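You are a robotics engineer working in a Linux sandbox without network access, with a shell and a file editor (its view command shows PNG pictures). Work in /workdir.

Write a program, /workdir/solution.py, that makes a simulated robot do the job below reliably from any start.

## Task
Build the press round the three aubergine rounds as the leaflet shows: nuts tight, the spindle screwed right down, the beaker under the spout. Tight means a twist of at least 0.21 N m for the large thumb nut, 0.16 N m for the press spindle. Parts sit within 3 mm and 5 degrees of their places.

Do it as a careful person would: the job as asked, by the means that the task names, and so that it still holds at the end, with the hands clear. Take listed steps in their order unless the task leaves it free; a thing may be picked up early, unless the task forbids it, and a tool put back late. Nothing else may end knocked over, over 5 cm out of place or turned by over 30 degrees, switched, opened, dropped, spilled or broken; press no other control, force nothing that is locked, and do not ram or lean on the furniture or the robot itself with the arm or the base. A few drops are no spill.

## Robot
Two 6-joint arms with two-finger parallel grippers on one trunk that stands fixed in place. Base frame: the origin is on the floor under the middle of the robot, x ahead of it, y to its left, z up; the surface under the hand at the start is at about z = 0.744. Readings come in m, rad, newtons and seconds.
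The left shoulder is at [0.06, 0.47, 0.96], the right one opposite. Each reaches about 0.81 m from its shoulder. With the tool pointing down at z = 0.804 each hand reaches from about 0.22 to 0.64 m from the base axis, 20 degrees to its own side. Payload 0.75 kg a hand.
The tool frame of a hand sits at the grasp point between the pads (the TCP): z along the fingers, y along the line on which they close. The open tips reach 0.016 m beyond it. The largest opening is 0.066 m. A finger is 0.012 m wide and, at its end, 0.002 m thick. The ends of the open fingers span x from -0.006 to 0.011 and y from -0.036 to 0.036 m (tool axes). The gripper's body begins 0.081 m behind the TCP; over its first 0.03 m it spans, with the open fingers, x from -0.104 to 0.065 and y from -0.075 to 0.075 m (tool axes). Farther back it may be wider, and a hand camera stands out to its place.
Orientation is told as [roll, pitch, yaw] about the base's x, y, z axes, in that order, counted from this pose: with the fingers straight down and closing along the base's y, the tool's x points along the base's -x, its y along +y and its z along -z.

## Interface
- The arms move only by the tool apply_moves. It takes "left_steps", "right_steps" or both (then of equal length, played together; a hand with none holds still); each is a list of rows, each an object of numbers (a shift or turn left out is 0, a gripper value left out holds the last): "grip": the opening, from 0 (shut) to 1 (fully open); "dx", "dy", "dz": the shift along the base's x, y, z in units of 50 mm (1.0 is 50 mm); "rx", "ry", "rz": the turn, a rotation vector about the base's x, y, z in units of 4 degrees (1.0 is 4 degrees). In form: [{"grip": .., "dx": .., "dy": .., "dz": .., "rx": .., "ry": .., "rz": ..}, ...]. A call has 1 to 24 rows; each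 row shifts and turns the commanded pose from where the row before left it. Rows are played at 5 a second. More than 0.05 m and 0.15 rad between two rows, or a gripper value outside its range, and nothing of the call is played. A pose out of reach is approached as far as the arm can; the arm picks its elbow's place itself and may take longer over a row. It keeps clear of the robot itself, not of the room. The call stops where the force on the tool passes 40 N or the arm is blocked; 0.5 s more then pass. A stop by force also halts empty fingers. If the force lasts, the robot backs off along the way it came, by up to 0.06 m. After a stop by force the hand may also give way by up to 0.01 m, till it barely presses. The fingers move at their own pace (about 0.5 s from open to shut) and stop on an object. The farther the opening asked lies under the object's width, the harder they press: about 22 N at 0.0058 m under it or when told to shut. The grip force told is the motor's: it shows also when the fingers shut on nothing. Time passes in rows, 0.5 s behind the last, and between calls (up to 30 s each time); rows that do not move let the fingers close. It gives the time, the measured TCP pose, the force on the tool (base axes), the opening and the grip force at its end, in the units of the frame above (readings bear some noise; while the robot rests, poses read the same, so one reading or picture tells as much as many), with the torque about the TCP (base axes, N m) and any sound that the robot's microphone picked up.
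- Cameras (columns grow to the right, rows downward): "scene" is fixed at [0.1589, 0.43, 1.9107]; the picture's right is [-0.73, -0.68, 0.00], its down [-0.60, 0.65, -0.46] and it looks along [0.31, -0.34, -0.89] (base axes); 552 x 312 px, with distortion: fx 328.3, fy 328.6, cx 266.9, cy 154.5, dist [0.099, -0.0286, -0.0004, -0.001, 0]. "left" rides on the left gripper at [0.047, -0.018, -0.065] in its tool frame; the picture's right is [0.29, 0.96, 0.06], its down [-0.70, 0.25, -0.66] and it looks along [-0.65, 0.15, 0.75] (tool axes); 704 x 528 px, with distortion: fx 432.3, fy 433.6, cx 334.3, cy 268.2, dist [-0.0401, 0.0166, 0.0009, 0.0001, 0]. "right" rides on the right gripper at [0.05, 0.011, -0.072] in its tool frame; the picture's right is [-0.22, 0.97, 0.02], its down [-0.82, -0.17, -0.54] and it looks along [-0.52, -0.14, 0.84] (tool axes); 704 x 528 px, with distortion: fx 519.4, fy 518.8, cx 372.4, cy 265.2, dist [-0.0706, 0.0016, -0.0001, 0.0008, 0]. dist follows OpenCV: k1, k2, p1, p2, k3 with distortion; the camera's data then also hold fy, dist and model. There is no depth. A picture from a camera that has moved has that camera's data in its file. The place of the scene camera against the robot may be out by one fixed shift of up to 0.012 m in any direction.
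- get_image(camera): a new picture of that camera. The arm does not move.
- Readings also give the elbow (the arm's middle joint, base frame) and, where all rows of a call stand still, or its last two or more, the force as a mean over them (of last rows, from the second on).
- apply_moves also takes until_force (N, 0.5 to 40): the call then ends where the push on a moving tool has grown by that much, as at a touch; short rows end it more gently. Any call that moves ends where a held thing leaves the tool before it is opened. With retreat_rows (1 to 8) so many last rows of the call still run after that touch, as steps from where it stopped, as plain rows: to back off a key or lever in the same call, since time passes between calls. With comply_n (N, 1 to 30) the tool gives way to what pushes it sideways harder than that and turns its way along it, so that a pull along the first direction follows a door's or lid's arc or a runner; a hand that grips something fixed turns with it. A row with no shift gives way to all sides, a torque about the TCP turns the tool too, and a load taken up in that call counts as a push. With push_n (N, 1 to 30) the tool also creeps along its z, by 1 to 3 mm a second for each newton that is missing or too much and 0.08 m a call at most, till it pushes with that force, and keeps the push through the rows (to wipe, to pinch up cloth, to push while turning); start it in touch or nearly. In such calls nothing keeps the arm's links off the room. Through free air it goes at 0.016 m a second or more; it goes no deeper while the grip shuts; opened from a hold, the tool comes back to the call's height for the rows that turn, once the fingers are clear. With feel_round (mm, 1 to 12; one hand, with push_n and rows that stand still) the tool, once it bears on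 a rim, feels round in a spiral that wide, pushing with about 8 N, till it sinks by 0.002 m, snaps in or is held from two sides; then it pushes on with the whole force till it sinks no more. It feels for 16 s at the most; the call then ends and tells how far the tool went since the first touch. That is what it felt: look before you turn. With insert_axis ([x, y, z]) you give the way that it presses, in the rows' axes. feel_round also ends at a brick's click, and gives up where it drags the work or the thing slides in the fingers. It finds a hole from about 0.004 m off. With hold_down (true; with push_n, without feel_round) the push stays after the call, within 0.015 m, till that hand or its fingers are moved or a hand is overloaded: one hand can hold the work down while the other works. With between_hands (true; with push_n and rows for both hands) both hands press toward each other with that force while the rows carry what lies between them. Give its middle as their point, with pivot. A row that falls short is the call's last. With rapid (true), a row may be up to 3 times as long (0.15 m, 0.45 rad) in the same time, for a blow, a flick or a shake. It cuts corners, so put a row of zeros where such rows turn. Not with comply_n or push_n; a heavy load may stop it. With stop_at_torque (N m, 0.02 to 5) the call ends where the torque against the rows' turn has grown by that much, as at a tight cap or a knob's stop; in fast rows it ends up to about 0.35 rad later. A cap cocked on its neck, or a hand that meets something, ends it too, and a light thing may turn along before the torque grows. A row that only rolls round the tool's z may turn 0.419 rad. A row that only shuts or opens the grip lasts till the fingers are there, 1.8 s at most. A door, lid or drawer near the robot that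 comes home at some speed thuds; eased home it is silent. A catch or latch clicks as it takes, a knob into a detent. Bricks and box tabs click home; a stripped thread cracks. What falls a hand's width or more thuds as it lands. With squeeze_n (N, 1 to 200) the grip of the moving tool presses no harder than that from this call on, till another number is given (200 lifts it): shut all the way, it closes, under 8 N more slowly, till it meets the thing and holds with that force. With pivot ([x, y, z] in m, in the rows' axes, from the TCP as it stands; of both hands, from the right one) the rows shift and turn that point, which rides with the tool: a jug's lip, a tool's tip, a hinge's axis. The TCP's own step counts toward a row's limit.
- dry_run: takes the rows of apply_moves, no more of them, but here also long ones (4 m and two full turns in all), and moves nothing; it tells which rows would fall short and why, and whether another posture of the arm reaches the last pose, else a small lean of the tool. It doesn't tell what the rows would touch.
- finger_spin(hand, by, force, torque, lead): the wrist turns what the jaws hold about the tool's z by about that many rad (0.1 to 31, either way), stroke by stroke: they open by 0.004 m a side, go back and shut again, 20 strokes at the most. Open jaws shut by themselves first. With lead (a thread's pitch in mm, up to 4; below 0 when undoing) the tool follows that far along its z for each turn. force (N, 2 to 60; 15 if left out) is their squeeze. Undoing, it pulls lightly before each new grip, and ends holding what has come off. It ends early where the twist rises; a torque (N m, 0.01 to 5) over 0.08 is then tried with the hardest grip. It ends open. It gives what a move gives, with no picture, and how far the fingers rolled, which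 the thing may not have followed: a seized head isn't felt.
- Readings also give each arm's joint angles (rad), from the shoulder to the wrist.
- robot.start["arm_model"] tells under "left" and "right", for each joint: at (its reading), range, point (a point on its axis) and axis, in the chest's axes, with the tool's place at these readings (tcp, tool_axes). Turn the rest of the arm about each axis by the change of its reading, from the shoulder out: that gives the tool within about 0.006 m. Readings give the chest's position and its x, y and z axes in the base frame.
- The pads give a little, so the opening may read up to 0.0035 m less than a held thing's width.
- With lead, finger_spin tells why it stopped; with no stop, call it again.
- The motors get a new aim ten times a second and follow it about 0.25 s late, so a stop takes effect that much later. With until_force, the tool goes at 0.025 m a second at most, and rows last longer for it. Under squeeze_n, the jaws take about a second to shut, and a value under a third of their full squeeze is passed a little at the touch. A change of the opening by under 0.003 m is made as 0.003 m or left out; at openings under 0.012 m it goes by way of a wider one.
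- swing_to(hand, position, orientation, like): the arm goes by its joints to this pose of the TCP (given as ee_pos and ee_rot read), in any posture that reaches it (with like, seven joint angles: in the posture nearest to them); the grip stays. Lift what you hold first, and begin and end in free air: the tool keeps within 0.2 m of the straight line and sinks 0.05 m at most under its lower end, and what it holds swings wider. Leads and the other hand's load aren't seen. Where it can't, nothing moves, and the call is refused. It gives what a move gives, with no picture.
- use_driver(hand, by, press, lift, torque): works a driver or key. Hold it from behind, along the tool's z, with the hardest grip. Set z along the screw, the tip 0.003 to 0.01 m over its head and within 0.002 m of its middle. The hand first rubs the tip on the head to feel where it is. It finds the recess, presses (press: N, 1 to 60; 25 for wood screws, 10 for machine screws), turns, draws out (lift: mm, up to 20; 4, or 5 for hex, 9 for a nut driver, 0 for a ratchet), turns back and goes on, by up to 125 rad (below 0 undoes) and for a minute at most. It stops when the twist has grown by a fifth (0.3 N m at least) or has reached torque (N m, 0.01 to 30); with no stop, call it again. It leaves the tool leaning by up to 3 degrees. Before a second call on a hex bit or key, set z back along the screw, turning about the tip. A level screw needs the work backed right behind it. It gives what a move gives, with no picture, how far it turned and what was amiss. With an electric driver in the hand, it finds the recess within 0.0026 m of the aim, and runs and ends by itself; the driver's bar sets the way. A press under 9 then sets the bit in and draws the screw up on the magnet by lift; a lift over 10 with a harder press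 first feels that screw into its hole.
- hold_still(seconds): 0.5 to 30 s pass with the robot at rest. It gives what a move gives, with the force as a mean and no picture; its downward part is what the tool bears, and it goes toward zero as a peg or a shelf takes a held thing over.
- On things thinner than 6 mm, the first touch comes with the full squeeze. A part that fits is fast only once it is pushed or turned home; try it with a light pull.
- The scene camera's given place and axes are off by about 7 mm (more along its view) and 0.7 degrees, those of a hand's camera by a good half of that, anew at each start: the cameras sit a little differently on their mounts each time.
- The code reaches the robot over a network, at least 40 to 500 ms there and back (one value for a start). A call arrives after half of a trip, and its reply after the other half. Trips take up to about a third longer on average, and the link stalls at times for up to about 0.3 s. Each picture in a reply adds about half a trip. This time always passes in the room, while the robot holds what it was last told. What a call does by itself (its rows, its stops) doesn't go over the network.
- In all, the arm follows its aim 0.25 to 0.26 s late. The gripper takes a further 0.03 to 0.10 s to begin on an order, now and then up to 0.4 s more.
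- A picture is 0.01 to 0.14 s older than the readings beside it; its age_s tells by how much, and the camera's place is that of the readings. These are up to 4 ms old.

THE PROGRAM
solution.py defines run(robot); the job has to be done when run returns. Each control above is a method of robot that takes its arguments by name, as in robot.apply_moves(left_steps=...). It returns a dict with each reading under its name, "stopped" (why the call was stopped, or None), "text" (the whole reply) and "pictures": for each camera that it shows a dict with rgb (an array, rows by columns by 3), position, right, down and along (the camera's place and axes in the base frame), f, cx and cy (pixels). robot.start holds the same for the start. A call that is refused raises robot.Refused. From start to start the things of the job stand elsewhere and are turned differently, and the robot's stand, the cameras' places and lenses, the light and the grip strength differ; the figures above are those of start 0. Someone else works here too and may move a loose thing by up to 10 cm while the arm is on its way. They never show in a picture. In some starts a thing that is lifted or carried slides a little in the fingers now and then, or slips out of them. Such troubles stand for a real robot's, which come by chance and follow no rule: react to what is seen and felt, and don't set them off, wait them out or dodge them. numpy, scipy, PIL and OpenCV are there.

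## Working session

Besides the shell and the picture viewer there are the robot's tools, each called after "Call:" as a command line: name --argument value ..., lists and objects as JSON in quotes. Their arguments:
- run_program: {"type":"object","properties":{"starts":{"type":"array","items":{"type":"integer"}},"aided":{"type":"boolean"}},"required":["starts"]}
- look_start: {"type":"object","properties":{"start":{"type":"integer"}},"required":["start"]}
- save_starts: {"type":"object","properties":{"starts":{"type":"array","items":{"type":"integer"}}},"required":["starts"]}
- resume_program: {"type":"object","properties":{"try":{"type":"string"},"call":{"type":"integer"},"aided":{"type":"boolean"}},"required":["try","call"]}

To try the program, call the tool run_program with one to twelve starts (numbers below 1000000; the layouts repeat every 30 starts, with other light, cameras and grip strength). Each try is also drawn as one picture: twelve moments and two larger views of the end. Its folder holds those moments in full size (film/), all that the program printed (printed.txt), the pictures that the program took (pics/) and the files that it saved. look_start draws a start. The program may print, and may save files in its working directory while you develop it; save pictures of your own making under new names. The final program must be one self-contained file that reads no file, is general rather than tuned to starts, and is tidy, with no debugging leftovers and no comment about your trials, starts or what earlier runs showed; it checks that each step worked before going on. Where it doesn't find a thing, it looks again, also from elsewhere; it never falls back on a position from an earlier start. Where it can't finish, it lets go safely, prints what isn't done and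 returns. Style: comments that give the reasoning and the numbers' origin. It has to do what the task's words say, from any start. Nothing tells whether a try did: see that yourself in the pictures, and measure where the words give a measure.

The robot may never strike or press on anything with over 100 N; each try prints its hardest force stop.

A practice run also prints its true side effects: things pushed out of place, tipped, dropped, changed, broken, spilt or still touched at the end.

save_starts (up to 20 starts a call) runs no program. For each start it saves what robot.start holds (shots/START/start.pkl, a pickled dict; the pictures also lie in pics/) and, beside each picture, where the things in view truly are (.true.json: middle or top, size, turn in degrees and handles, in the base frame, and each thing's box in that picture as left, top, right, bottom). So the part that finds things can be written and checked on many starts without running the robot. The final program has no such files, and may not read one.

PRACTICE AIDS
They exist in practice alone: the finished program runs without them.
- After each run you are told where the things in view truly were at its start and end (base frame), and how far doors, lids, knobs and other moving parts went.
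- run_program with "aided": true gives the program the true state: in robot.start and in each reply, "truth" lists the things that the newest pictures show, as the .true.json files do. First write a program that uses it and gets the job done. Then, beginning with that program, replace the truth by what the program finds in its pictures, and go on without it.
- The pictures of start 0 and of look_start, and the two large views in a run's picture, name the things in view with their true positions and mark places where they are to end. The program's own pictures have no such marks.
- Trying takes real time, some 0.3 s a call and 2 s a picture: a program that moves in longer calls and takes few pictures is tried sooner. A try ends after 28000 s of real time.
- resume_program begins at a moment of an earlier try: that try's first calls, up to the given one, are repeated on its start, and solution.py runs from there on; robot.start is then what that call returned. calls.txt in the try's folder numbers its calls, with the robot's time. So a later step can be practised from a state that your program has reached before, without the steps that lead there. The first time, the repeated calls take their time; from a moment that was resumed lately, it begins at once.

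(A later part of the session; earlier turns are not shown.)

Call:
run_program --starts '[0,1,2,3,5,7,21,22]' --aided true

```text
start 0: the program ran to its end; ended at 2818 s after 1309 calls; force stops 0; side effects: none; picture: runs/031_start0/film.png
truly, at the start (base frame, m): aubergine round middle [0.483, -0.12, 0.764], turned -15.0 degrees; aubergine round middle [0.494, -0.216, 0.764], turned -85.0 degrees; aubergine round middle [0.502, -0.3, 0.764], turned -85.0 degrees; post sleeve middle [0.552, -0.322, 0.779], turned 158.0 degrees; post sleeve middle [0.656, -0.395, 0.768], turned 140.0 degrees; press hoop middle [0.688, -0.216, 0.762], turned -90.0 degrees; press stave middle [0.455, 0.201, 0.803], turned 95.0 degrees; press stave middle [0.45, 0.257, 0.803], turned 95.0 degrees; press stave middle [0.42, 0.312, 0.803], turned 110.0 degrees; press stave middle [0.44, 0.37, 0.803], turned -85.0 degrees; press stave middle [0.496, 0.212, 0.803], turned 90.0 degrees; press stave middle [0.54, 0.253, 0.803], turned 114.0 degrees; press stave middle [0.508, 0.319, 0.803], turned 92.0 degrees; press stave middle [0.525, 0.376, 0.803], turned 103.0 degrees; pressing plate middle [0.571, -0.185, 0.774], turned 66.0 degrees; press crossbar middle [0.614, 0.328, 0.763], turned -85.0 degrees
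truly, at the end (base frame, m): post sleeve middle [0.55, 0.12, 0.839], turned 99.0 degrees; press hoop middle [0.556, 0.041, 0.869], turned -85.0 degrees; press stave middle [0.522, 0.068, 0.857], turned 50.0 degrees; press stave middle [0.599, 0.044, 0.857], turned -85.0 degrees; press stave middle [0.552, 0.083, 0.857], turned 4.0 degrees; press stave middle [0.528, 0.007, 0.857], turned 141.0 degrees; press stave middle [0.512, 0.037, 0.857], turned -85.0 degrees; press stave middle [0.56, -0.003, 0.857], turned -175.0 degrees; pressing plate middle [0.555, 0.04, 0.894], turned -4.0 degrees; press crossbar middle [0.555, 0.04, 0.942], turned 95.0 degrees; drip beaker middle [0.471, 0.034, 0.779], turned -148.0 degrees; large thumb nut middle [0.563, -0.04, 0.956], turned -50.0 degrees; large thumb nut middle [0.549, 0.12, 0.956], turned 97.0 degrees; press spindle middle [0.555, 0.04, 0.95], turned -90.0 degrees

start 1: the program ran to its end; ended at 2106 s after 942 calls; force stops 0; side effects: ap base was pushed out of place; picture: runs/031_start1/film.png
truly, at the start (base frame, m): aubergine round middle [0.458, -0.177, 0.755], turned 91.0 degrees; aubergine round middle [0.465, -0.266, 0.755], turned -87.0 degrees; aubergine round middle [0.47, -0.352, 0.755], turned -87.0 degrees; post sleeve middle [0.559, -0.358, 0.77], turned -174.0 degrees; post sleeve middle [0.625, -0.396, 0.77], turned -147.0 degrees; press hoop middle [0.744, -0.291, 0.753], turned 177.0 degrees; press stave middle [0.415, 0.164, 0.794], turned 105.0 degrees; press stave middle [0.413, 0.216, 0.794], turned 105.0 degrees; press stave middle [0.414, 0.28, 0.794], turned -86.0 degrees; press stave middle [0.433, 0.334, 0.794], turned -87.0 degrees; press stave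 middle [0.507, 0.164, 0.794], turned 93.0 degrees; press stave middle [0.504, 0.222, 0.794], turned 93.0 degrees; press stave middle [0.525, 0.264, 0.794], turned -81.0 degrees; press stave middle [0.498, 0.337, 0.794], turned 93.0 degrees; pressing plate middle [0.548, -0.237, 0.766], turned -42.0 degrees; press crossbar middle [0.573, 0.265, 0.754], turned 114.0 degrees
truly, at the end (base frame, m): press hoop middle [0.444, 0.008, 0.863], turned -64.0 degrees; press stave middle [0.483, 0.028, 0.85], turned 116.0 degrees; press stave middle [0.404, -0.012, 0.85], turned 117.0 degrees; press stave middle [0.458, 0.05, 0.85], turned -18.0 degrees; press stave middle [0.424, 0.047, 0.85], turned 27.0 degrees; press stave middle [0.402, 0.022, 0.85], turned -108.0 degrees; press stave middle [0.464, -0.032, 0.85], turned 26.0 degrees; press stave middle [0.429, -0.034, 0.85], turned -19.0 degrees; press stave middle [0.486, -0.006, 0.85], turned 71.0 degrees; pressing plate middle [0.444, 0.009, 0.888], turned -43.0 degrees; press crossbar middle [0.443, 0.007, 0.937], turned 116.0 degrees; drip beaker middle [0.549, -0.154, 0.765], turned -162.0 degrees; large thumb nut middle [0.649, 0.11, 0.754], turned 139.0 degrees; large thumb nut middle [0.408, 0.081, 0.951], turned 160.0 degrees; press spindle middle [0.776, 0.359, 0.748], turned 24.0 degrees
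Stopped: the thumb nut does not turn in the fingers. Not done: tighten thumb nut, fit thumb nut, tighten thumb nut, fit spindle, tighten spindle, slide the press back, fit beaker

start 2: the program ran to its end; ended at 2057 s after 886 calls; force stops 0; side effects: ap base was pushed out of place; picture: runs/031_start2/film.png
truly, at the start (base frame, m): aubergine round middle [0.47, -0.13, 0.751], turned -98.0 degrees; aubergine round middle [0.494, -0.204, 0.751], turned -85.0 degrees; aubergine round middle [0.501, -0.293, 0.751], turned -85.0 degrees; post sleeve middle [0.661, -0.341, 0.767], turned -102.0 degrees; post sleeve middle [0.56, -0.355, 0.767], turned -15.0 degrees; press hoop middle [0.701, -0.196, 0.749], turned 88.0 degrees; press stave middle [0.457, 0.239, 0.792], turned -86.0 degrees; press stave middle [0.452, 0.299, 0.792], turned 95.0 degrees; press stave middle [0.473, 0.348, 0.792], turned 82.0 degrees; press stave middle [0.443, 0.419, 0.792], turned -85.0 degrees; press stave middle [0.525, 0.245, 0.792], turned 95.0 degrees; press stave middle [0.493, 0.311, 0.792], turned -100.0 degrees; press stave middle [0.515, 0.364, 0.792], turned 95.0 degrees; press stave middle [0.511, 0.424, 0.792], turned 95.0 degrees; pressing plate middle [0.584, -0.204, 0.762], turned -66.0 degrees; press crossbar middle [0.586, 0.335, 0.75], turned 108.0 degrees
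truly, at the end (base frame, m): press hoop middle [0.469, 0.072, 0.863], turned 114.0 degrees; press stave middle [0.512, 0.091, 0.85], turned -66.0 degrees; press stave middle [0.454, 0.028, 0.85], turned -20.0 degrees; press stave middle [0.427, 0.088, 0.85], turned -111.0 degrees; press stave middle [0.489, 0.03, 0.85], turned 25.0 degrees; press stave middle [0.451, 0.114, 0.85], turned -156.0 degrees; press stave middle [0.486, 0.115, 0.85], turned 159.0 degrees; press stave middle [0.428, 0.053, 0.85], turned 114.0 degrees; press stave middle [0.513, 0.055, 0.85], turned 69.0 degrees; pressing plate middle [0.467, 0.072, 0.89], turned -102.0 degrees; press crossbar middle [0.469, 0.072, 0.94], turned 114.0 degrees; drip beaker middle [0.536, -0.077, 0.761], turned 173.0 degrees; large thumb nut middle [0.681, 0.124, 0.75], turned -126.0 degrees; large thumb nut middle [0.435, 0.149, 0.955], turned 120.0 degrees; press spindle middle [0.69, 0.394, 0.756], turned -35.0 degrees
Stopped: the thumb nut does not turn in the fingers. Not done: tighten thumb nut, fit thumb nut, tighten thumb nut, fit spindle, tighten spindle, slide the press back, fit beaker

start 3: the program ran to its end; ended at 1904 s after 902 calls; force stops 0; side effects: ap base was pushed out of place; picture: runs/031_start3/film.png
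truly, at the start (base frame, m): aubergine round middle [0.445, -0.079, 0.75], turned -20.0 degrees; aubergine round middle [0.475, -0.165, 0.75], turned -86.0 degrees; aubergine round middle [0.481, -0.249, 0.75], turned -86.0 degrees; post sleeve middle [0.522, -0.29, 0.765], turned 12.0 degrees; post sleeve middle [0.574, -0.366, 0.742], turned -1.0 degrees; press hoop middle [0.698, -0.244, 0.748], turned 83.0 degrees; press stave middle [0.445, 0.252, 0.788], turned 94.0 degrees; press stave middle [0.441, 0.308, 0.788], turned 94.0 degrees; press stave middle [0.417, 0.342, 0.788], turned 99.0 degrees; press stave middle [0.433, 0.42, 0.788], turned -86.0 degrees; press stave middle [0.484, 0.257, 0.788], turned 88.0 degrees; press stave middle [0.504, 0.313, 0.788], turned 96.0 degrees; press stave middle [0.5, 0.369, 0.788], turned 94.0 degrees; press stave middle [0.497, 0.425, 0.788], turned 94.0 degrees; pressing plate middle [0.58, -0.158, 0.76], turned 32.0 degrees; press crossbar middle [0.587, 0.352, 0.749], turned 68.0 degrees
truly, at the end (base frame, m): aubergine round middle [0.458, 0.118, 0.819], turned 28.0 degrees; aubergine round middle [0.459, 0.115, 0.836], turned -22.0 degrees; aubergine round middle [0.46, 0.114, 0.853], turned -22.0 degrees; post sleeve middle [0.483, 0.037, 0.825], turned 136.0 degrees; post sleeve middle [0.434, 0.19, 0.825], turned 100.0 degrees; press hoop middle [0.459, 0.114, 0.855], turned 107.0 degrees; press stave middle [0.417, 0.101, 0.843], turned 108.0 degrees; press stave middle [0.42, 0.133, 0.843], turned -117.0 degrees; press stave middle [0.439, 0.075, 0.843], turned 153.0 degrees; press stave middle [0.472, 0.072, 0.843], turned 17.0 degrees; press stave middle [0.445, 0.155, 0.843], turned -162.0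 degrees; pressing plate middle [0.459, 0.114, 0.88], turned 20.0 degrees; press crossbar middle [0.459, 0.113, 0.927], turned -72.0 degrees; drip beaker middle [0.496, -0.037, 0.759], turned 23.0 degrees; large thumb nut middle [0.637, 0.179, 0.749], turned -12.0 degrees; large thumb nut middle [0.434, 0.19, 0.942], turned 100.0 degrees
Stopped: the thumb nut does not turn in the fingers. Not done: tighten thumb nut, fit thumb nut, tighten thumb nut, fit spindle, tighten spindle, slide the press back, fit beaker

start 5: the program ran to its end; ended at 2252 s after 926 calls; force stops 0; side effects: ap base was pushed out of place; picture: runs/031_start5/film.png
truly, at the start (base frame, m): aubergine round middle [0.429, -0.105, 0.756], turned -107.0 degrees; aubergine round middle [0.467, -0.186, 0.756], turned -83.0 degrees; aubergine round middle [0.477, -0.273, 0.756], turned -83.0 degrees; post sleeve middle [0.559, -0.234, 0.772], turned 165.0 degrees; post sleeve middle [0.586, -0.364, 0.76], turned 59.0 degrees; press hoop middle [0.718, -0.228, 0.754], turned -142.0 degrees; press stave middle [0.415, 0.243, 0.796], turned 100.0 degrees; press stave middle [0.384, 0.305, 0.796], turned 110.0 degrees; press stave middle [0.401, 0.359, 0.796], turned 97.0 degrees; press stave middle [0.394, 0.417, 0.796], turned -83.0 degrees; press stave middle [0.48, 0.251, 0.796], turned 97.0 degrees; press stave middle [0.473, 0.309, 0.796], turned 97.0 degrees; press stave middle [0.467, 0.367, 0.796], turned 97.0 degrees; press stave middle [0.46, 0.425, 0.796], turned 97.0 degrees; pressing plate middle [0.553, -0.171, 0.767], turned 17.0 degrees; press crossbar middle [0.564, 0.354, 0.755], turned 82.0 degrees
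truly, at the end (base frame, m): aubergine round middle [0.422, 0.097, 0.845], turned 151.0 degrees; aubergine round middle [0.423, 0.096, 0.828], turned 8.0 degrees; aubergine round middle [0.422, 0.097, 0.863], turned 23.0 degrees; press hoop middle [0.422, 0.097, 0.865], turned -58.0 degrees; press stave middle [0.384, 0.072, 0.852], turned -58.0 degrees; press stave middle [0.379, 0.106, 0.852], turned -103.0 degrees; press stave middle [0.46, 0.12, 0.852], turned -58.0 degrees; press stave middle [0.412, 0.053, 0.852], turned 167.0 degrees; press stave middle [0.446, 0.058, 0.852], turned 32.0 degrees; press stave middle [0.466, 0.086, 0.852], turned -104.0 degrees; press stave middle [0.399, 0.134, 0.852], turned -148.0 degrees; press stave middle [0.433, 0.139, 0.852], turned -13.0 degrees; pressing plate middle [0.421, 0.097, 0.891], turned -36.0 degrees; press crossbar middle [0.422, 0.096, 0.94], turned 122.0 degrees; drip beaker middle [0.516, -0.054, 0.766], turned -68.0 degrees; large thumb nut middle [0.379, 0.166, 0.955], turned -61.0 degrees
Stopped: the thumb nut does not turn in the fingers. Not done: tighten thumb nut, fit thumb nut, tighten thumb nut, fit spindle, tighten spindle, slide the press back, fit beaker

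start 7: the program ran to its end; ended at 2185 s after 903 calls; force stops 0; side effects: ap base was pushed out of place; picture: runs/031_start7/film.png
truly, at the start (base frame, m): aubergine round middle [0.418, -0.181, 0.754], turned -114.0 degrees; aubergine round middle [0.434, -0.278, 0.754], turned -92.0 degrees; aubergine round middle [0.432, -0.362, 0.754], turned -92.0 degrees; post sleeve middle [0.63, -0.489, 0.746], turned -169.0 degrees; post sleeve middle [0.485, -0.476, 0.758], turned -58.0 degrees; press hoop middle [0.632, -0.286, 0.752], turned 74.0 degrees; press stave middle [0.445, 0.136, 0.793], turned -92.0 degrees; press stave middle [0.446, 0.192, 0.793], turned 88.0 degrees; press stave middle [0.424, 0.245, 0.793], turned 90.0 degrees; press stave middle [0.45, 0.304, 0.793], turned -92.0 degrees; press stave middle [0.508, 0.135, 0.793], turned -91.0 degrees; press stave middle [0.51, 0.19, 0.793], turned 88.0 degrees; press stave middle [0.511, 0.246, 0.793], turned 88.0 degrees; press stave middle [0.513, 0.302, 0.793], turned 88.0 degrees; pressing plate middle [0.515, -0.297, 0.765], turned -6.0 degrees; press crossbar middle [0.581, 0.216, 0.753], turned 111.0 degrees
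truly, at the end (base frame, m): post sleeve middle [0.442, 0.076, 0.829], turned 161.0 degrees; post sleeve middle [0.451, -0.082, 0.829], turned 174.0 degrees; press hoop middle [0.447, -0.002, 0.859], turned 93.0 degrees; press stave middle [0.418, -0.035, 0.847], turned -41.0 degrees; press stave middle [0.414, 0.025, 0.847], turned 48.0 degrees; press stave middle [0.45, -0.046, 0.847], turned 4.0 degrees; press stave middle [0.489, 0.0, 0.847], turned -87.0 degrees; press stave middle [0.404, -0.006, 0.847], turned -87.0 degrees; press stave middle [0.444, 0.04, 0.847], turned -177.0 degrees; pressing plate middle [0.447, -0.002, 0.883], turned -3.0 degrees; press crossbar middle [0.446, -0.002, 0.93], turned 94.0 degrees; drip beaker middle [0.501, -0.19, 0.764], turned 38.0 degrees; large thumb nut middle [0.442, 0.076, 0.945], turned -140.0 degrees; large thumb nut middle [0.732, 0.275, 0.744], turned 65.0 degrees; press spindle middle [0.703, 0.391, 0.748], turned 58.0 degrees
Stopped: the thumb nut does not turn in the fingers. Not done: tighten thumb nut, fit thumb nut, tighten thumb nut, fit spindle, tighten spindle, slide the press back, fit beaker

start 21: the program ran to its end; ended at 2065 s after 931 calls; force stops 0; side effects: ap base was pushed out of place; picture: runs/031_start21/film.png
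truly, at the start (base frame, m): aubergine round middle [0.452, -0.148, 0.761], turned -140.0 degrees; aubergine round middle [0.468, -0.237, 0.761], turned -85.0 degrees; aubergine round middle [0.476, -0.321, 0.761], turned -85.0 degrees; post sleeve middle [0.559, -0.418, 0.764], turned 32.0 degrees; post sleeve middle [0.634, -0.406, 0.764], turned 14.0 degrees; press hoop middle [0.675, -0.214, 0.759], turned 127.0 degrees; press stave middle [0.43, 0.178, 0.799], turned 95.0 degrees; press stave middle [0.425, 0.233, 0.799], turned 98.0 degrees; press stave middle [0.445, 0.275, 0.799], turned 86.0 degrees; press stave middle [0.415, 0.345, 0.799], turned -85.0 degrees; press stave middle [0.47, 0.183, 0.799], turned -79.0 degrees; press stave middle [0.488, 0.239, 0.799], turned 95.0 degrees; press stave middle [0.484, 0.295, 0.799], turned 95.0 degrees; press stave middle [0.451, 0.343, 0.799], turned 111.0 degrees; pressing plate middle [0.563, -0.203, 0.771], turned -138.0 degrees; press crossbar middle [0.593, 0.478, 0.749], turned -177.0 degrees
truly, at the end (base frame, m): aubergine round middle [0.45, 0.034, 0.846], turned 147.0 degrees; aubergine round middle [0.45, 0.035, 0.863], turned 142.0 degrees; aubergine round middle [0.449, 0.035, 0.83], turned 37.0 degrees; post sleeve middle [0.432, 0.106, 0.835], turned -35.0 degrees; press hoop middle [0.452, 0.029, 0.865], turned 105.0 degrees; press stave middle [0.474, 0.065, 0.853], turned -32.0 degrees; press stave middle [0.489, 0.006, 0.853], turned 60.0 degrees; press stave middle [0.41, 0.017, 0.853], turned -76.0 degrees; press stave middle [0.462, -0.014, 0.853], turned 14.0 degrees; press stave middle [0.43, -0.009, 0.853], turned -31.0 degrees; press stave middle [0.493, 0.039, 0.853], turned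 -76.0 degrees; press stave middle [0.414, 0.051, 0.853], turned -120.0 degrees; press stave middle [0.441, 0.071, 0.853], turned -165.0 degrees; pressing plate middle [0.449, 0.033, 0.89], turned -137.0 degrees; press crossbar middle [0.452, 0.028, 0.937], turned 104.0 degrees; drip beaker middle [0.521, -0.126, 0.77], turned 33.0 degrees
Stopped: the thumb nut does not turn in the fingers. Not done: tighten thumb nut, fit thumb nut, tighten thumb nut, fit spindle, tighten spindle, slide the press back, fit beaker

start 22: the program ran to its end; ended at 872 s after 393 calls; force stops 5, the hardest at 40 N; side effects: ap base was pushed out of place; picture: runs/031_start22/film.png
truly, at the start (base frame, m): aubergine round middle [0.424, -0.011, 0.766], turned 153.0 degrees; aubergine round middle [0.453, -0.091, 0.766], turned -83.0 degrees; aubergine round middle [0.463, -0.176, 0.766], turned -83.0 degrees; post sleeve middle [0.597, -0.274, 0.757], turned 9.0 degrees; post sleeve middle [0.664, -0.26, 0.769], turned 176.0 degrees; press hoop middle [0.696, -0.13, 0.764], turned 76.0 degrees; press stave middle [0.402, 0.328, 0.804], turned 97.0 degrees; press stave middle [0.396, 0.384, 0.804], turned 97.0 degrees; press stave middle [0.389, 0.441, 0.804], turned 97.0 degrees; press stave middle [0.382, 0.497, 0.804], turned -83.0 degrees; press stave middle [0.466, 0.335, 0.804], turned 97.0 degrees; press stave middle [0.46, 0.392, 0.804], turned 97.0 degrees; press stave middle [0.428, 0.449, 0.804], turned 93.0 degrees; press stave middle [0.427, 0.495, 0.804], turned 97.0 degrees; pressing plate middle [0.543, -0.06, 0.776], turned 167.0 degrees; press crossbar middle [0.532, 0.422, 0.765], turned -73.0 degrees
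truly, at the end (base frame, m): aubergine round middle [0.423, 0.158, 0.836], turned 160.0 degrees; aubergine round middle [0.424, 0.158, 0.853], turned -17.0 degrees; aubergine round middle [0.423, 0.159, 0.87], turned -32.0 degrees; post sleeve middle [0.433, 0.079, 0.841], turned 76.0 degrees; post sleeve middle [0.414, 0.239, 0.841], turned 43.0 degrees; press hoop middle [0.295, -0.269, 0.752], turned -44.0 degrees; press stave middle [0.402, 0.328, 0.804], turned 97.0 degrees; press stave middle [0.395, 0.384, 0.804], turned 97.0 degrees; press stave middle [0.389, 0.441, 0.804], turned 97.0 degrees; press stave middle [0.382, 0.497, 0.804], turned -83.0 degrees; press stave middle [0.466, 0.335, 0.804], turned 97.0 degrees; press stave middle [0.46, 0.392, 0.804], turned 97.0 degrees; press stave middle [0.428, 0.449, 0.804], turned 93.0 degrees; press stave middle [0.427, 0.495, 0.804], turned 97.0 degrees; pressing plate middle [0.543, -0.06, 0.776], turned 167.0 degrees; press crossbar middle [0.531, 0.422, 0.765], turned -73.0 degrees
Stopped: the right arm was stopped on its way. Not done: fit hoop, fit stave, fit stave, fit stave, fit stave, fit stave, fit stave, fit stave, fit stave, fit pressing plate, fit crossbar, fit thumb nut, tighten thumb nut, fit thumb nut, tighten thumb nut, fit spindle, tighten spindle, slide the press back, fit beaker
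```

```bash
cd /workdir; grep -E 'MISHAP|STOP|SOUND|SHORT|hunted' runs/031_start*/log.txt | sed 's/runs.031_start//; s/.log.txt//' | cut -c1-220
```

```text
0:495 1563s MISHAP the stave does not go in ['persist', 'fit', 'insert'] 
1:239 709s STOP stopped in row 5 (right hand): the held thing left the tool; the commanded pose is now the measured one 
1:239 709s MISHAP the sleeve is not where it was ['persist', 'fit', 'insert', 'move', 'follow', 'play', 'send'] 
1:251 731s hunted 0.618 -0.342 0 v0251.jpg
1:913 2664s STOP stopped in row 17 (left hand): the held thing left the tool; the commanded pose is now the measured one 
1:913 2664s MISHAP the thumb nut does not turn in the fingers ['persist', 'tighten', 'screw'] 
1:923 2707s MISHAP the thumb nut does not turn in the fingers ['persist', 'tighten', 'screw'] 
1:924 2712s STOP stopped in row 5 (left hand): the held thing left the tool; the commanded pose is now the measured one 
1:924 2712s MISHAP the left arm was stopped on its way ['persist', 'recover', 'park', 'move'] 
1:931 2731s STOP stopped in row 6 (left hand): the held thing left the tool; the commanded pose is now the measured one 
1:931 2731s MISHAP the thumb nut does not turn in the fingers ['persist', 'tighten', 'screw'] 
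1:940 2761s MISHAP the thumb nut does not turn in the fingers ['persist', 'tighten', 'screw'] 
2:849 2630s STOP stopped in row 17 (left hand): the held thing left the tool; the commanded pose is now the measured one 
2:849 2630s MISHAP the thumb nut does not turn in the fingers ['persist', 'tighten', 'screw'] 
2:859 2682s MISHAP the thumb nut does not turn in the fingers ['persist', 'tighten', 'screw'] 
2:869 2735s MISHAP the thumb nut does not turn in the fingers ['persist', 'tighten', 'screw'] 
2:876 2777s MISHAP the thumb nut does not turn in the fingers ['persist', 'tighten', 'screw'] 
2:885 2828s MISHAP the thumb nut does not turn in the fingers ['persist', 'tighten', 'screw'] 
21:682 2052s STOP stopped in row 5 (right hand): the held thing left the tool; the commanded pose is now the measured one 
21:682 2052s MISHAP the pressing plate is not where it was ['persist', 'fit', 'fetch', 'pick', 'go', 'go', 'follow', 'play', 'send'] 
21:694 2070s hunted 0.557 -0.205 0 v0694.jpg
21:886 2691s STOP stopped in row 8 (left hand): the held thing left the tool; the commanded pose is now the measured one 
21:886 2691s MISHAP the thumb nut does not turn in the fingers ['persist', 'tighten', 'screw'] 
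21:898 2745s MISHAP the thumb nut does not turn in the fingers ['persist', 'tighten', 'screw'] 
21:908 2787s MISHAP the thumb nut does not turn in the fingers ['persist', 'tighten', 'screw'] 
21:918 2823s STOP stopped in row 3 (left hand): the held thing left the tool; the commanded pose is now the measured one 
21:918 2823s MISHAP the thumb nut does not turn in the fingers ['persist', 'tighten', 'screw'] 
21:930 2864s MISHAP the thumb nut does not turn in the fingers ['persist', 'tighten', 'screw'] 
22:122 409s MISHAP the aubergine round is not where it was ['persist', 'fit', 'fetch', 'locate'] 
22:135 441s hunted 0.429 -0.015 0 v0135.jpg
22:374 1135s STOP stopped in row 4 (right hand): the force on the tool passed its limit at 40 N (the readings are from after the stop); the commanded pose is now the measured one 
22:374 1135s MISHAP the right arm was stopped on its way ['persist', 'fit', 'fetch', 'set_down', 'move'] 
22:375 1140s STOP stopped in row 5 (right hand): the force on the tool passed its limit at 40 N (the readings are from after the stop); the commanded pose is now the measured one 
22:375 1140s MISHAP the right arm was stopped on its way ['persist', 'recover', 'set_down', 'move'] 
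22:376 1143s STOP stopped in row 5 (right hand): the force on the tool passed its limit at 40 N (the readings are from after the stop); the commanded pose is now the measured one 
22:376 1143s MISHAP the right arm was stopped on its way ['persist', 'recover', 'set_down', 'move'] 
22:377 1147s STOP stopped in row 6 (right hand): the force on the tool passed its limit at 40 N (the readings are from after the stop); the commanded pose is now the measured one 
22:377 1147s MISHAP the right arm was stopped on its way ['persist', 'recover', 'set_down', 'move'] 
22:378 1150s STOP stopped in row 6 (right hand): the force on the tool passed its limit at 40 N (the readings are from after the stop); the commanded pose is now the measured one 
22:378 1150s MISHAP the right arm was stopped on its way ['persist', 'recover', 'set_down', 'move'] 
3:873 2621s STOP stopped in row 3 (left hand): the held thing left the tool; the commanded pose is now the measured one 
3:873 2621s MISHAP the thumb nut does not turn in the fingers ['persist', 'tighten', 'screw'] 
3:880 2653s MISHAP the thumb nut does not turn in the fingers ['persist', 'tighten', 'screw'] 
3:887 2682s MISHAP the thumb nut does not turn in the fingers ['persist', 'tighten', 'screw'] 
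3:894 2710s MISHAP the thumb nut does not turn in the fingers ['persist', 'tighten', 'screw'] 
3:901 2736s MISHAP the thumb nut does not turn in the fingers ['persist', 'tighten', 'screw'] 
5:757 2316s STOP stopped in row 5 (left hand): the held thing left the tool; the commanded pose is now the measured one 
5:757 2316s MISHAP the thumb nut is not where it was ['persist', 'fit', 'fetch', 'pick', 'go', 'go', 'follow', 'play', 'send'] 
5:772 2353s hunted 0.623 0.238 0 v0772.jpg
5:897 2923s STOP stopped in row 5 (left hand): the held thing left the tool; the commanded pose is now the measured one 
5:897 2923s MISHAP the thumb nut does not turn in the fingers ['persist', 'tighten', 'screw'] 
5:904 2960s MISHAP the thumb nut does not turn in the fingers ['persist', 'tighten', 'screw'] 
5:911 2997s MISHAP the thumb nut does not turn in the fingers ['persist', 'tighten', 'screw'] 
5:918 3028s MISHAP the thumb nut does not turn in the fingers ['persist', 'tighten', 'screw'] 
5:925 3063s MISHAP the thumb nut does not turn in the fingers ['persist', 'tighten', 'screw'] 
7:864 2758s STOP stopped in row 5 (left hand): the held thing left the tool; the commanded pose is now the measured one 
7:864 2758s MISHAP the thumb nut does not turn in the fingers ['persist', 'tighten', 'screw'] 
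7:874 2790s MISHAP the thumb nut does not turn in the fingers ['persist', 'tighten', 'screw'] 
7:883 2821s MISHAP the thumb nut does not turn in the fingers ['persist', 'tighten', 'screw'] 
7:892 2854s MISHAP the thumb nut does not turn in the fingers ['persist', 'tighten', 'screw'] 
7:901 2889s MISHAP the thumb nut does not turn in the fingers ['persist', 'tighten', 'screw'] 
```

View /workdir/runs/031_start0/film.png

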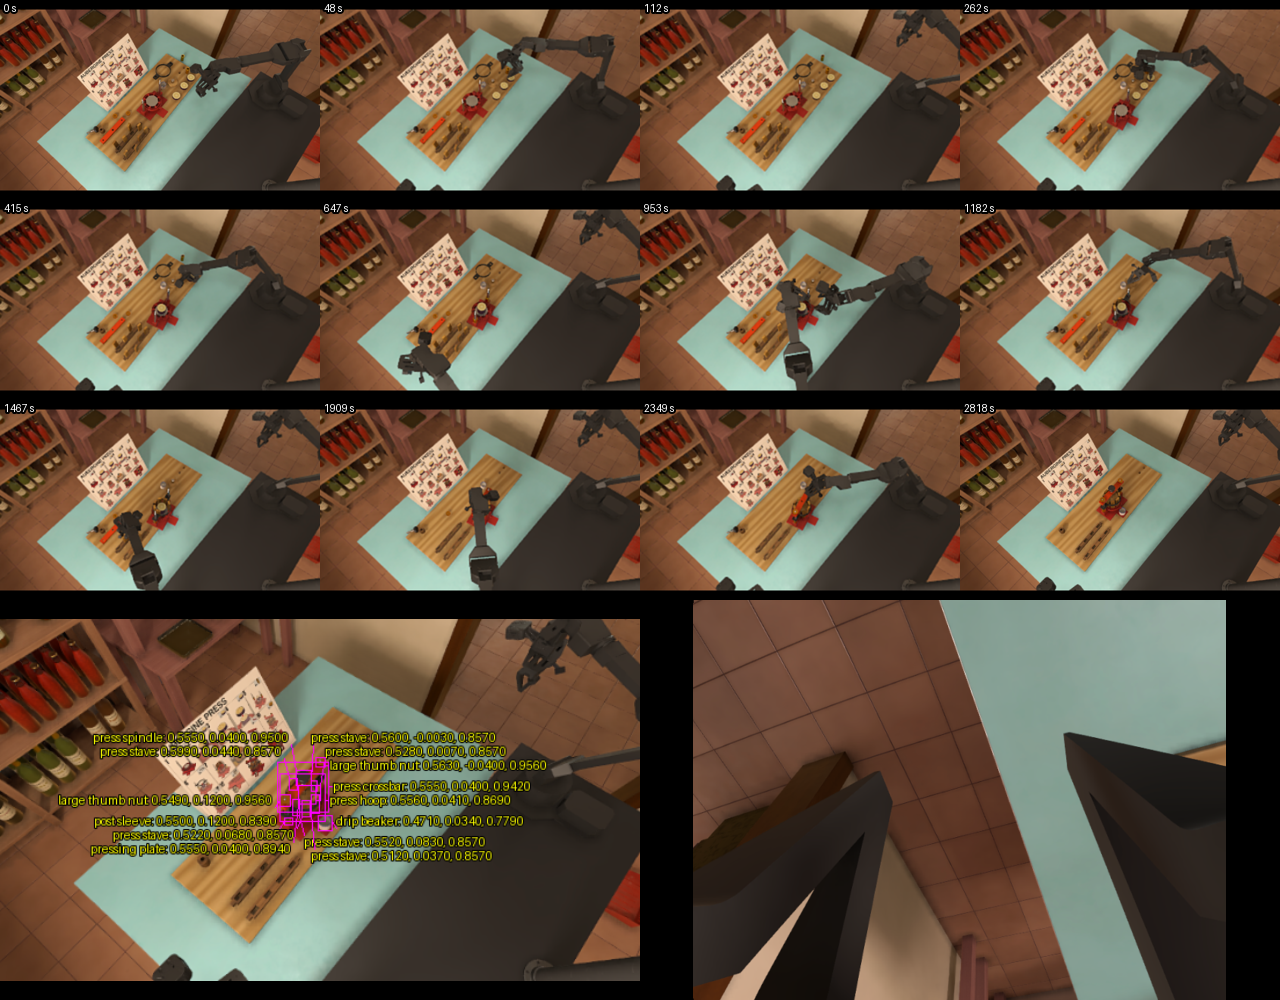

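```bash
cd /workdir; cat dev/lg.sh; for s in 2 3; do echo == $s; grep -n 'NEXT tighten thumb' runs/031_start$s/log.txt; done; dev/lg.sh 031 2 760 890 | cut -c1-200
```

```text
#!/bin/bash
# lg.sh run start [from to] [exclude-regex]
awk -v a=${3:-0} -v b=${4:-99999} '$1+0>=a && $1+0<=b' /workdir/runs/$1_start$2/log.txt | sed -E 's/ +/ /g; s/\[ /[/g; s/ \]/]/g; s/^([0-9]+) [0-9]+s/\1/; s/ v[0-9]+.jpg//' | grep -vE "${5:- press \[|CHECKP|glance|at grasp}" | cut -c1-${W:-130}
== 2
324:778 2282s NEXT tighten thumb nut 
== 3
337:798 2248s NEXT tighten thumb nut 
760 turn 0.193 
766 followed thumb nut [0.53 0.49 0.46] [0.25 -0.87 1.65 6.76 -6.33 49.17]
769 peck [0. 0.] [-0.2 -0.04 -4.64] [1. -1.7 5.3] 
770 placed [0.29 0.49 0.5 3.56 -0.37 -0.4] 
778 followed thumb nut [0.67] [0.11 0.21 -0.54 -4.74 -0.97 79.81]
778 checked 6.331 0.277 [0.18 0.15 6.33] 
778 NEXT tighten thumb nut 
778 strokes left 1.211 25 [0. 0. -1.] 6.325 
786 turned 6.325 [0.13 -0.67 -0.33 1.44 -0.17 -0.35] 0.070 28.800 25.600 
793 turned 5.701 [0.76 0.32 1.24 2.81 -3.03 6.81] 0.030 28.800 26.100 
799 turned 5.076 [1.05 0.85 2.82 0.54 -1.17 8.01] 0.060 28.700 25.800 
805 turned 4.452 [1.16 1.45 1.74 0.68 -1.05 6.53] 0.080 28.800 26.200 
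811 turned 3.827 [0.34 0.45 1.35 -2.59 -2.1 2.16] 0.020 28.800 25.700 
818 turned 3.203 [1.05 1.26 2.67 -1.56 -0.65 7.4] 0.040 28.800 25.700 
824 turned 2.578 [1.45 1.26 2.36 1.39 3.26 9.42] 0.010 28.800 26.200 
830 turned 1.954 [0.74 0.55 1.27 3.13 5.62 8.09] 0.110 28.800 26.000 
836 turned 1.329 [1.14 0.85 2.6 2.13 4.15 6.22] 0.050 28.800 25.500 
841 turned 0.705 [0.18 0.19 2.3 -2.38 1.78 0.91] 0.030 28.800 26.100 
842 turned 0.705 [0.84 1.04 1.8 2.03 4.59 5.29] 0.110 28.800 26.300 
843 turned 0.705 [1.16 0.92 1.85 7.78 4.92 4.13] 0.060 28.800 25.700 
848 turned 0.080 [-0.21 0.09 2.62 -3.89 -1.09 5.75] 0.210 28.800 25.800 
849 STOP stopped in row 17 (left hand): the held thing left the tool; the commanded pose is now the measured one 
849 MISHAP the thumb nut does not turn in the fingers ['persist', 'tighten', 'screw'] 
850 strokes left 1.211 25 [0. 0. -1.] 6.325 
859 MISHAP the thumb nut does not turn in the fingers ['persist', 'tighten', 'screw'] 
860 strokes left 1.211 25 [0. 0. -1.] 6.325 
869 MISHAP the thumb nut does not turn in the fingers ['persist', 'tighten', 'screw'] 
870 strokes left 1.211 25 [0. 0. -1.] 6.325 
876 MISHAP the thumb nut does not turn in the fingers ['persist', 'tighten', 'screw'] 
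877 strokes left 1.211 25 [0. 0. -1.] 6.325 
885 MISHAP the thumb nut does not turn in the fingers ['persist', 'tighten', 'screw'] 
```

```bash
cd /workdir; cat src/50_arms.py
```

```text
# ---------------------------------------------------------------- driving the arms

# Friction leaves each joint so far (rad) behind its aim, whichever way it last went; measured in small steps.
SLACK = np.array([2, 17, 7.5, 3, 4.5, 2.7]) / 1000
# Each joint also sags by so much (rad) per m of the hand's lever, and the shoulder's slack grows with that lever.
SAG = np.array([0, 46, 16, 28, 25, 0]) / 1000
# How far an arm may be from its drawing: joint zeros, the shoulder's seat, the camera's seat (m, rad).
FAULT_SIZES = np.r_[20, 8, 6, 40, 40, 50, [1.5] * 3, [8] * 3, [0.6] * 3, [4] * 3] / 1000
FULL_SQUEEZE = 200


class Mishap(Exception):
    """A step went wrong in a way that another attempt may mend."""


class Lost(Mishap):
    def __init__(self, part):
        super().__init__(f"the {part.kind.name} is not where it was")
        self.part = part


class Arm:
    def __init__(self, rig, side):
        start = rig.robot.start
        self.rig, self.side = rig, side
        self.sign = 1 if side == "left" else -1
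        self.shoulder = np.add(start["chest position"], start["arm_model"][side]["point"][1])
        self.faults = np.zeros(18)
        self.held = self.hold = None        # the part in the fingers, and its pose in the tool frame
        self.read(start)
        self.way, self.bias, self.slack = np.zeros(6), np.zeros(6), SLACK.copy()
        self.aim = self.q + self.lag(self.q)
        self.lag_doubt = np.diag(np.r_[[0.002] * 3, [0.005] * 3, 0.2 * SLACK, 0.15 * SLACK] ** 2)
        self.told_mount = inv(self.told) @ Picture(start["pictures"][side]).T
        self.mount = self.told_mount

    def read(self, reply):
        turned = Rotation.from_euler("xyz", reply[self.side + "_ee_rot"]).as_matrix()
        self.told = frame(turned @ DOWN, reply[self.side + "_ee_pos"])
        self.q = backward(self.shoulder, self.told)
        self.opening = reply[self.side + "_opening"]
        if self.held:
            self.held.T = self.T @ self.hold

    @property
    def other(self):
        return self.rig.arms[self.sign > 0]

    def forearm(self, q):
        elbow, wrist, _ = links(self.shoulder, q + self.faults[:6])
        along = unit(wrist - elbow)
        across = unit(np.cross(UP, along))
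        return frames(np.stack([along, across, np.cross(along, across)], -1), elbow)

    def body(self):
        shape = Shape().join(hand_shape(round(self.opening / MM)), self.T, 0)
        return Body(shape.join(forearm_shape(), self.forearm(self.q)), np.eye(4))

    def clouds(self, q):
        """For each posture, points all over the hand, its load and the forearm."""
        load = [put(self.hold, self.held.kind.points)] if self.held else []
        hand = np.concatenate([*hand_points(round(self.opening / MM))[:2], *load])
        return np.concatenate([put(self.true_pose(q), hand), put(self.forearm(q), forearm_points())], 1)

    def true_pose(self, q, faults=None):
        faults = self.faults if faults is None else faults
        return nudged(shift(*self.shoulder), faults[6:12]) @ forward(0, q + faults[:6])

    def joints(self, T):
        return backward(0, inv(nudged(shift(*self.shoulder), self.faults[6:12])) @ T) - self.faults[:6]

    def camera(self, faults=None):
        """The camera in the tool frame."""
        return nudged(np.eye(4), (self.faults if faults is None else faults)[12:]) @ self.mount

    @property
    def T(self):
        return self.true_pose(self.q)

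    def look(self):
        picture = Picture(self.rig.robot.get_image(camera=self.side)["pictures"][self.side])
        self.q = backward(self.shoulder, picture.T @ inv(self.told_mount))
        picture.arm, picture.q, picture.opening = self, self.q, self.opening
        picture.screens = [self.other.body()]
        return self.place_camera(picture)

    def place_camera(self, picture):
        tool = self.true_pose(picture.q)
        picture.T = tool @ self.camera()
        picture.cover(fingers_shape(picture.opening), tool)
        return picture

    def find_mount(self, pictures):
        """The open fingers, dark in every picture, show where the camera truly sits."""
        light = np.percentile([picture.rgb.max(2) for picture in pictures], 75, axis=0)
        shadow = np.minimum(light, np.percentile(light, 22) + 60)
        data = self.rig.robot.start["pictures"][self.side]
        picture = Picture({**data, "rgb": np.dstack([shadow] * 3), "dist": np.zeros(5)})
        picture.T, picture.grain = self.told_mount, 1.5
        fingers, spread = Body(fingers_shape(WIDEST), np.eye(4)), doubt(4.5, 0.25)
        search([picture], fingers, spread, tries=12000)
        refine([picture], [fingers], {fingers: (np.eye(4), spread)}, reaches=(10, 6, 4, 3, 2))
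        picture.T = self.mount = inv(fingers.T) @ self.told_mount
        picture.cover(fingers.shape, np.eye(4))
        self.view = picture         # tells which points of the tool frame the camera sees

    def lag(self, q):
        lever = joint_rates(q)[2]
        return self.bias + SAG * lever + self.way * self.slack * [1, 0.1 - 1.9 * lever[1], 1, 1, 1, 1]

    def aims(self, path):
        """What to ask of the joints so that they follow the path in spite of their friction."""
        # A joint with next to nothing to do is left in the middle of its slack, where nothing stirs it.
        busy = abs(np.array(path) - self.q).max(0) > np.array([0.5, 0.6, 1, 2, 1.5, 2]) / 1000
        out, last, self.way = [], self.q, np.zeros(6)
        for q in path:
            moves = busy & (abs(q - last) > 0.0004)
            self.way = np.where(moves, np.sign(q - last), self.way)
            last = np.where(moves, q, last)
            out.append(np.clip(q + self.lag(q), *STOPS))
        return out

    def learn_lag(self, travel):
        """A Kalman filter for the commanded pose, the sag and the slack, after a move through free air.

        Each call lands some 0.5 mm off at random, and leaves the commanded pose 0.3 mm further astray.
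        """
        to_joints = np.linalg.pinv(joint_rates(self.q))
        travel = min(travel, 1)
        self.lag_doubt += np.diag(np.r_[[0.0003] * 3, [0.0005] * 3, 0.4 * travel * SLACK, 0.15 * travel * SLACK] ** 2)
        seen = np.c_[-to_joints, np.eye(6), np.diag(self.way)]
        scatter = to_joints @ doubt(0.45, 0.14)
        noise = scatter @ scatter.T + np.diag((0.0005 + self.slack * (self.way == 0)) ** 2)
        gain = self.lag_doubt @ seen.T @ np.linalg.inv(seen @ self.lag_doubt @ seen.T + noise)
        change = gain @ (self.aim - self.q - self.lag(self.q))
        self.lag_doubt -= gain @ seen @ self.lag_doubt
        self.aim = self.aim + to_joints @ change[:6]
        self.bias += change[6:12]
        self.slack = np.clip(self.slack + change[12:], 0.4 * SLACK, 1.8 * SLACK)

    def rows(self, aims):
        rows = []
        for aim in aims:
            for count in itertools.count(int(abs(aim - self.aim).max() / 0.25) + 1):
                q = np.linspace(self.aim, aim, count + 1)
                steps = tool_steps(q[:-1], q[1:])
                if row_shares(steps).max() < 0.99:
                    break
            rows += [dict(zip(("dx", "dy", "dz", "rx", "ry", "rz"), step))
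                     for step in (steps / np.repeat([0.05, 4 * DEG], 3)).tolist()]
            self.aim = aim
        return rows

    def reset_aim(self):
        """A row that fell short leaves the commanded pose out of reach; swing_to sets it outright."""
        self.aim = np.clip(self.q, LOWEST, HIGHEST)
        T = forward(self.shoulder, self.aim)
        self.rig.call("swing_to", hand=self.side, position=T[:3, 3].tolist(),
                      orientation=Rotation.from_matrix(T[:3, :3] @ DOWN).as_euler("xyz").tolist(),
                      like=np.insert(self.aim, 2, 0).tolist())

    def line(self, T, step, start=None):
        """Joints along the straight way to T, so far apart."""
        start = self.T if start is None else start
        whole = gap(T, start)
        count = int(max(norm(whole[:3]), 0.2 * norm(whole[3:])) / step) + 1
        return [self.joints(nudged(start, whole * k / count)) for k in range(1, count + 1)]

    def follow(self, path, **how):
        return self.rig.play({self: path}, **how)

    def go(self, T, step=0.012, **how):
        path = self.line(T, step)
        return self.follow(path + path[-1:], **how)

    def grip(self, width, squeeze=FULL_SQUEEZE):
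        self.rig.call("apply_moves", **{self.side + "_steps": [{"grip": min(width / WIDEST, 1)}]}, squeeze_n=squeeze)


class Rig:
    def __init__(self, robot):
        self.robot = robot
        self.arms = self.left, self.right = Arm(self, "left"), Arm(self, "right")

    def call(self, control, **arguments):
        try:
            reply = self.reply = getattr(self.robot, control)(**arguments)
        except self.robot.Refused as refusal:
            raise Mishap(f"{control} was refused: {refusal}") from refusal
        for arm in self.arms:
            arm.read(reply)
        return reply

    def play(self, paths, touching=False, **options):
        """Lead arms along joint paths together. Tells whether they got through without a stop."""
        before = {arm: arm.q for arm in paths}
        through = self.send({arm: arm.rows(arm.aims(path)) for arm, path in paths.items()}, **options)
        for arm in paths:
            trace(arm, paths[arm], touching, through)
            if through and not touching:
                arm.learn_lag(abs(arm.q - before[arm]).max())
        return through

    def send(self, rows, **options):
        length = max(map(len, rows.values()))
        for first in range(0, length, 24):
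            reply = self.call("apply_moves", **options, **{
                arm.side + "_steps": (steps + [{"dx": 0.0}] * (length - len(steps)))[first:first + 24]
                for arm, steps in rows.items()})
            cut_short = reply["stopped"] or "out of reach" in reply["text"]
            for arm in rows if cut_short else ():
                arm.aim = arm.q.copy()
                arm.lag_doubt[:6, :6] += doubt(4, 0.6) ** 2
                if not reply["stopped"]:
                    note("SHORT", [k + str(v) for k, v in reply.items() if "out of reach" in k])
                    arm.reset_aim()
            for arm in rows:
                if arm.held and (arm.opening < 0.6 * MM or "left the tool" in (reply["stopped"] or "")):
                    part, arm.held = arm.held, None
                    raise Lost(part)
            if cut_short:
                return False
        return True

    def scene(self):
        return Picture(self.robot.get_image(camera="scene")["pictures"]["scene"])


def fit_faults(arms, press, sightings):
    """Set both arms' faults and the press's pose so that all pictures agree. Returns the press's size factor.

    Each sighting is a picture, the press's pose in its camera's frame, and the information on that pose.
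    """
    weights = []
    for picture, _, information in sightings:
        # Beside the picture's own noise, an arm's pose is good to 0.4 mm and 0.1 degrees at the camera.
        noise = doubt(0.4, 0.1, lever=press.T[:3, 3] - picture.eye)
        weights.append(np.linalg.inv(np.linalg.cholesky(noise @ noise.T + 6 * np.linalg.inv(information + np.eye(6)))))
    # The press stands level, and that fixes the frame.
    sizes = np.r_[0.03, 0.03, 0.03, 0.0001, 0.0001, 0.2, 0.05, FAULT_SIZES, FAULT_SIZES]

    def misfits(x):
        x, out = x * sizes, []
        for (picture, seen, _), weight in zip(sightings, weights):
            faults = x[7:].reshape(2, -1)[arms.index(picture.arm)]
            camera = picture.arm.true_pose(picture.q, faults) @ picture.arm.camera(faults)
            out.append(weight @ gap(camera @ frame(seen[:3, :3], seen[:3, 3] * (1 + x[6])), nudged(press.T, x[:6])))
        return np.array(out)

    x = np.zeros(len(sizes))
    for tolerance in (100, 20, 6, 6, 6):
        now = misfits(x)
        trust = 1 / (1 + (norm(now)[:, None] / tolerance) ** 2)
        J = np.array([((misfits(x + 1e-4 * d) - now) * trust).ravel() for d in np.eye(len(x))]).T / 1e-4
        x -= np.linalg.solve(J.T @ J + np.eye(len(x)), J.T @ (now * trust).ravel() + x)
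    x *= sizes
    press.T = nudged(press.T, x[:6])
    for arm, faults in zip(arms, x[7:].reshape(2, -1)):
        arm.faults = faults
    return 1 + x[6]
```

```bash
cd /workdir; for s in 1 3 5 7 21; do echo == $s; grep -E 'turned|strokes|STOP|MISHAP|checked' runs/031_start$s/log.txt | awk '/strokes/{f=1} f' | sed -E 's/ +/ /g' | awk '/MISHAP/{exit} 1' | (head -1; tail -6) | cut -c1-120; done; echo; grep -E 'turned|strokes|STOP|MISHAP|checked|followed (spin|thumb)' runs/031_start0/log.txt | awk '/strokes/{f=1} f' | sed -E 's/ +/ /g' | awk '$3!="turned" || $4<1.7' | cut -c1-120
```

```text
== 1
825 2286s strokes left 1.212 25 [ 0. 0. -1.] 7.027 
== 3
798 2249s strokes left 1.213 25 [ 0. 0. -1.] 5.475 
== 5
802 2428s strokes left 1.209 25 [ 0. 0. -1.] 8.223 
== 7
786 2386s strokes left 1.331 25 [ 0.09 0.09 -0.99] 6.120 
== 21
807 2335s strokes left 1.209 25 [ 0. 0. -1.] 5.935 

871 2550s strokes left 1.211 25 [ 0. 0. -1.] 7.111 
940 2840s turned 1.243 [-0.76 -0.8 1.64 -2.56 -2.78 2.51] 0.100 27.100 22.100 
945 2853s turned 0.656 [ 0.53 0.16 2.43 1.97 -1.53 6.43] 0.030 27.100 22.400 
946 2865s turned 0.656 [-0.72 -1.16 2. -6.62 -5.31 -2.05] 0.060 27.100 22.000 
947 2870s turned 0.656 [-0.86 -0.91 1.91 -3.51 -0.75 1.51] 0.080 27.100 22.200 
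952 2884s turned 0.070 [-0.37 0.16 1.63 1.95 -1.53 3.51] 0.060 27.100 21.400 
953 2898s turned 0.070 [ -2.14 -9.23 1.68 -18.84 -12.37 -8.91] 0.000 27.100 21.400 
954 2904s turned 0.070 [ -7.68 -9.33 1.51 -18.99 5.56 -10.38] 0.130 23.900 21.800 
959 2919s turned 0.000 [ 2.62 1.58 1.92 4.96 -7.89 34.5 ] 0.420 28.800 22.000 
967 2938s followed thumb nut [0.66] [ -0.05 0.16 0.13 -0.76 -3.72 -217.27] v0967.jpg
967 2938s checked 0.222 0.219 [-0.01 0.16 0.13] 
974 2956s followed thumb nut [0.71] [-0.43 -0.03 -0.49 11.95 18.16 9.13] v0974.jpg
991 3001s followed thumb nut [0.55] [ -2.21 2.7 -1.29 15.37 3.4 105.23] v0991.jpg
1004 3034s followed thumb nut [0.62] [-0.37 0.44 0.71 6.02 2.51 17.16] v1004.jpg
1004 3034s checked 7.188 0.374 [-0.25 0.52 7.17] 
1004 3034s strokes right 2.738 13 [ 0. 0.5 -0.87] 7.169 
1087 3371s turned 1.594 [-0.57 0.41 1.9 7.69 0.01 5.15] 0.230 27.100 22.400 
1091 3387s turned 1.301 [-0.38 0.14 2.11 5.86 3.9 4.57] 0.150 27.100 21.700 
1095 3397s turned 1.007 [ 0.52 0.52 0.62 4.24 -4.16 -4.73] 0.070 27.100 22.300 
1096 3401s turned 1.007 [ 0.48 0.35 0.64 9.46 -8.81 4.05] 0.150 27.100 22.100 
1097 3406s turned 1.007 [ 0.65 0.48 0.64 5.93 -2.84 0.93] 0.250 27.100 21.800 
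1101 3416s turned 0.714 [-0.06 -0.36 1.57 6.44 -0.53 -2.31] 0.080 27.100 21.700 
1102 3421s turned 0.714 [-0.17 -0.17 1.56 6.6 -1.09 2.87] 0.130 27.100 21.700 
1103 3425s turned 0.714 [-0.35 0.32 1.39 4.59 -8.01 6.24] 0.240 27.100 22.200 
1107 3437s turned 0.420 [-0.1 -0.73 1.04 0.43 -1.38 0.02] 0.090 27.100 21.900 
1108 3442s turned 0.420 [-0.59 -0.28 1.21 3.53 -2.74 0.81] 0.100 27.100 21.800 
1109 3448s turned 0.420 [-0.76 0.32 1.32 4.54 -6.99 6.21] 0.240 27.100 22.000 
1113 3460s turned 0.127 [ 0.42 0.36 0.36 1.73 -1.07 0.5 ] 0.130 27.100 21.800 
1114 3464s turned 0.127 [ 0.51 0.34 0.31 2.42 -0.98 -0.89] 0.110 27.100 21.800 
1115 3469s turned 0.127 [ 0.65 0.45 0.22 1.94 -5.13 5.07] 0.250 27.100 21.700 
1119 3482s turned 0.000 [ 0.61 0.85 0.74 -2.66 -11.28 15.54] 0.390 28.800 22.200 
1127 3499s followed thumb nut [0.61] [ -0.07 0.18 0.55 6.09 -1.23 -152.79] v1127.jpg
1127 3499s checked 0.572 0.352 [-0.02 0.19 0.55] 
1132 3510s followed spindle [0.49 0.46 0.43] [ 3.24 -0.93 -2.67 -34.94 21.45 -61.7 ] v1132.jpg
1149 3547s followed spindle [0.46 0.42 0.39] [ 4.74 5.09 -1.12 -0.74 -33.25 -66.71] v1149.jpg
1156 3562s followed spindle [0.45 0.4 0.38] [ -0.58 -0.5 -0.22 -15.22 7.6 -14.13] v1156.jpg
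1165 3587s followed spindle [0.53 0.49 0.46] [-0.75 0.71 1.58 3.79 -3.58 20.16] v1165.jpg
1165 3587s checked 10.673 0.299 [-0.54 0.88 10.62] 
1165 3587s strokes left 1.803 19 [ 0.56 0.23 -0.79] 10.622 
1234 3957s turned 1.380 [-0.16 0.03 2.67 0.29 -3.4 2.34] 0.280 37.700 12.800 
1235 3967s turned 1.380 [-0.16 -0.55 2.34 -3.31 -5.22 1.94] 0.220 37.700 13.000 
1236 3972s turned 1.380 [-0. -0.54 2.59 -4.23 -3.54 2.53] 0.240 37.700 12.500 
1240 3985s turned 0.763 [ 0.16 -0.14 1.13 1.54 -5.69 3.69] 0.260 37.700 13.000 
1241 3995s turned 0.763 [ -0.43 -0.35 1.02 -10.54 -4.29 0.88] 0.310 37.700 12.600 
1242 4002s turned 0.763 [-0.19 -0.44 1.16 2.77 11.89 20.81] 0.650 39.300 14.100 
1249 4020s followed spindle [0.47 0.44 0.41] [ -1.11 0.31 0.15 -4.49 1.51 310.51] v1249.jpg
1249 4020s checked 1.185 0.263 [-0.99 0.58 0.15] 
1307 4170s checked 2.045 1.206 [ 0.9 1.53 -0.27] 
```

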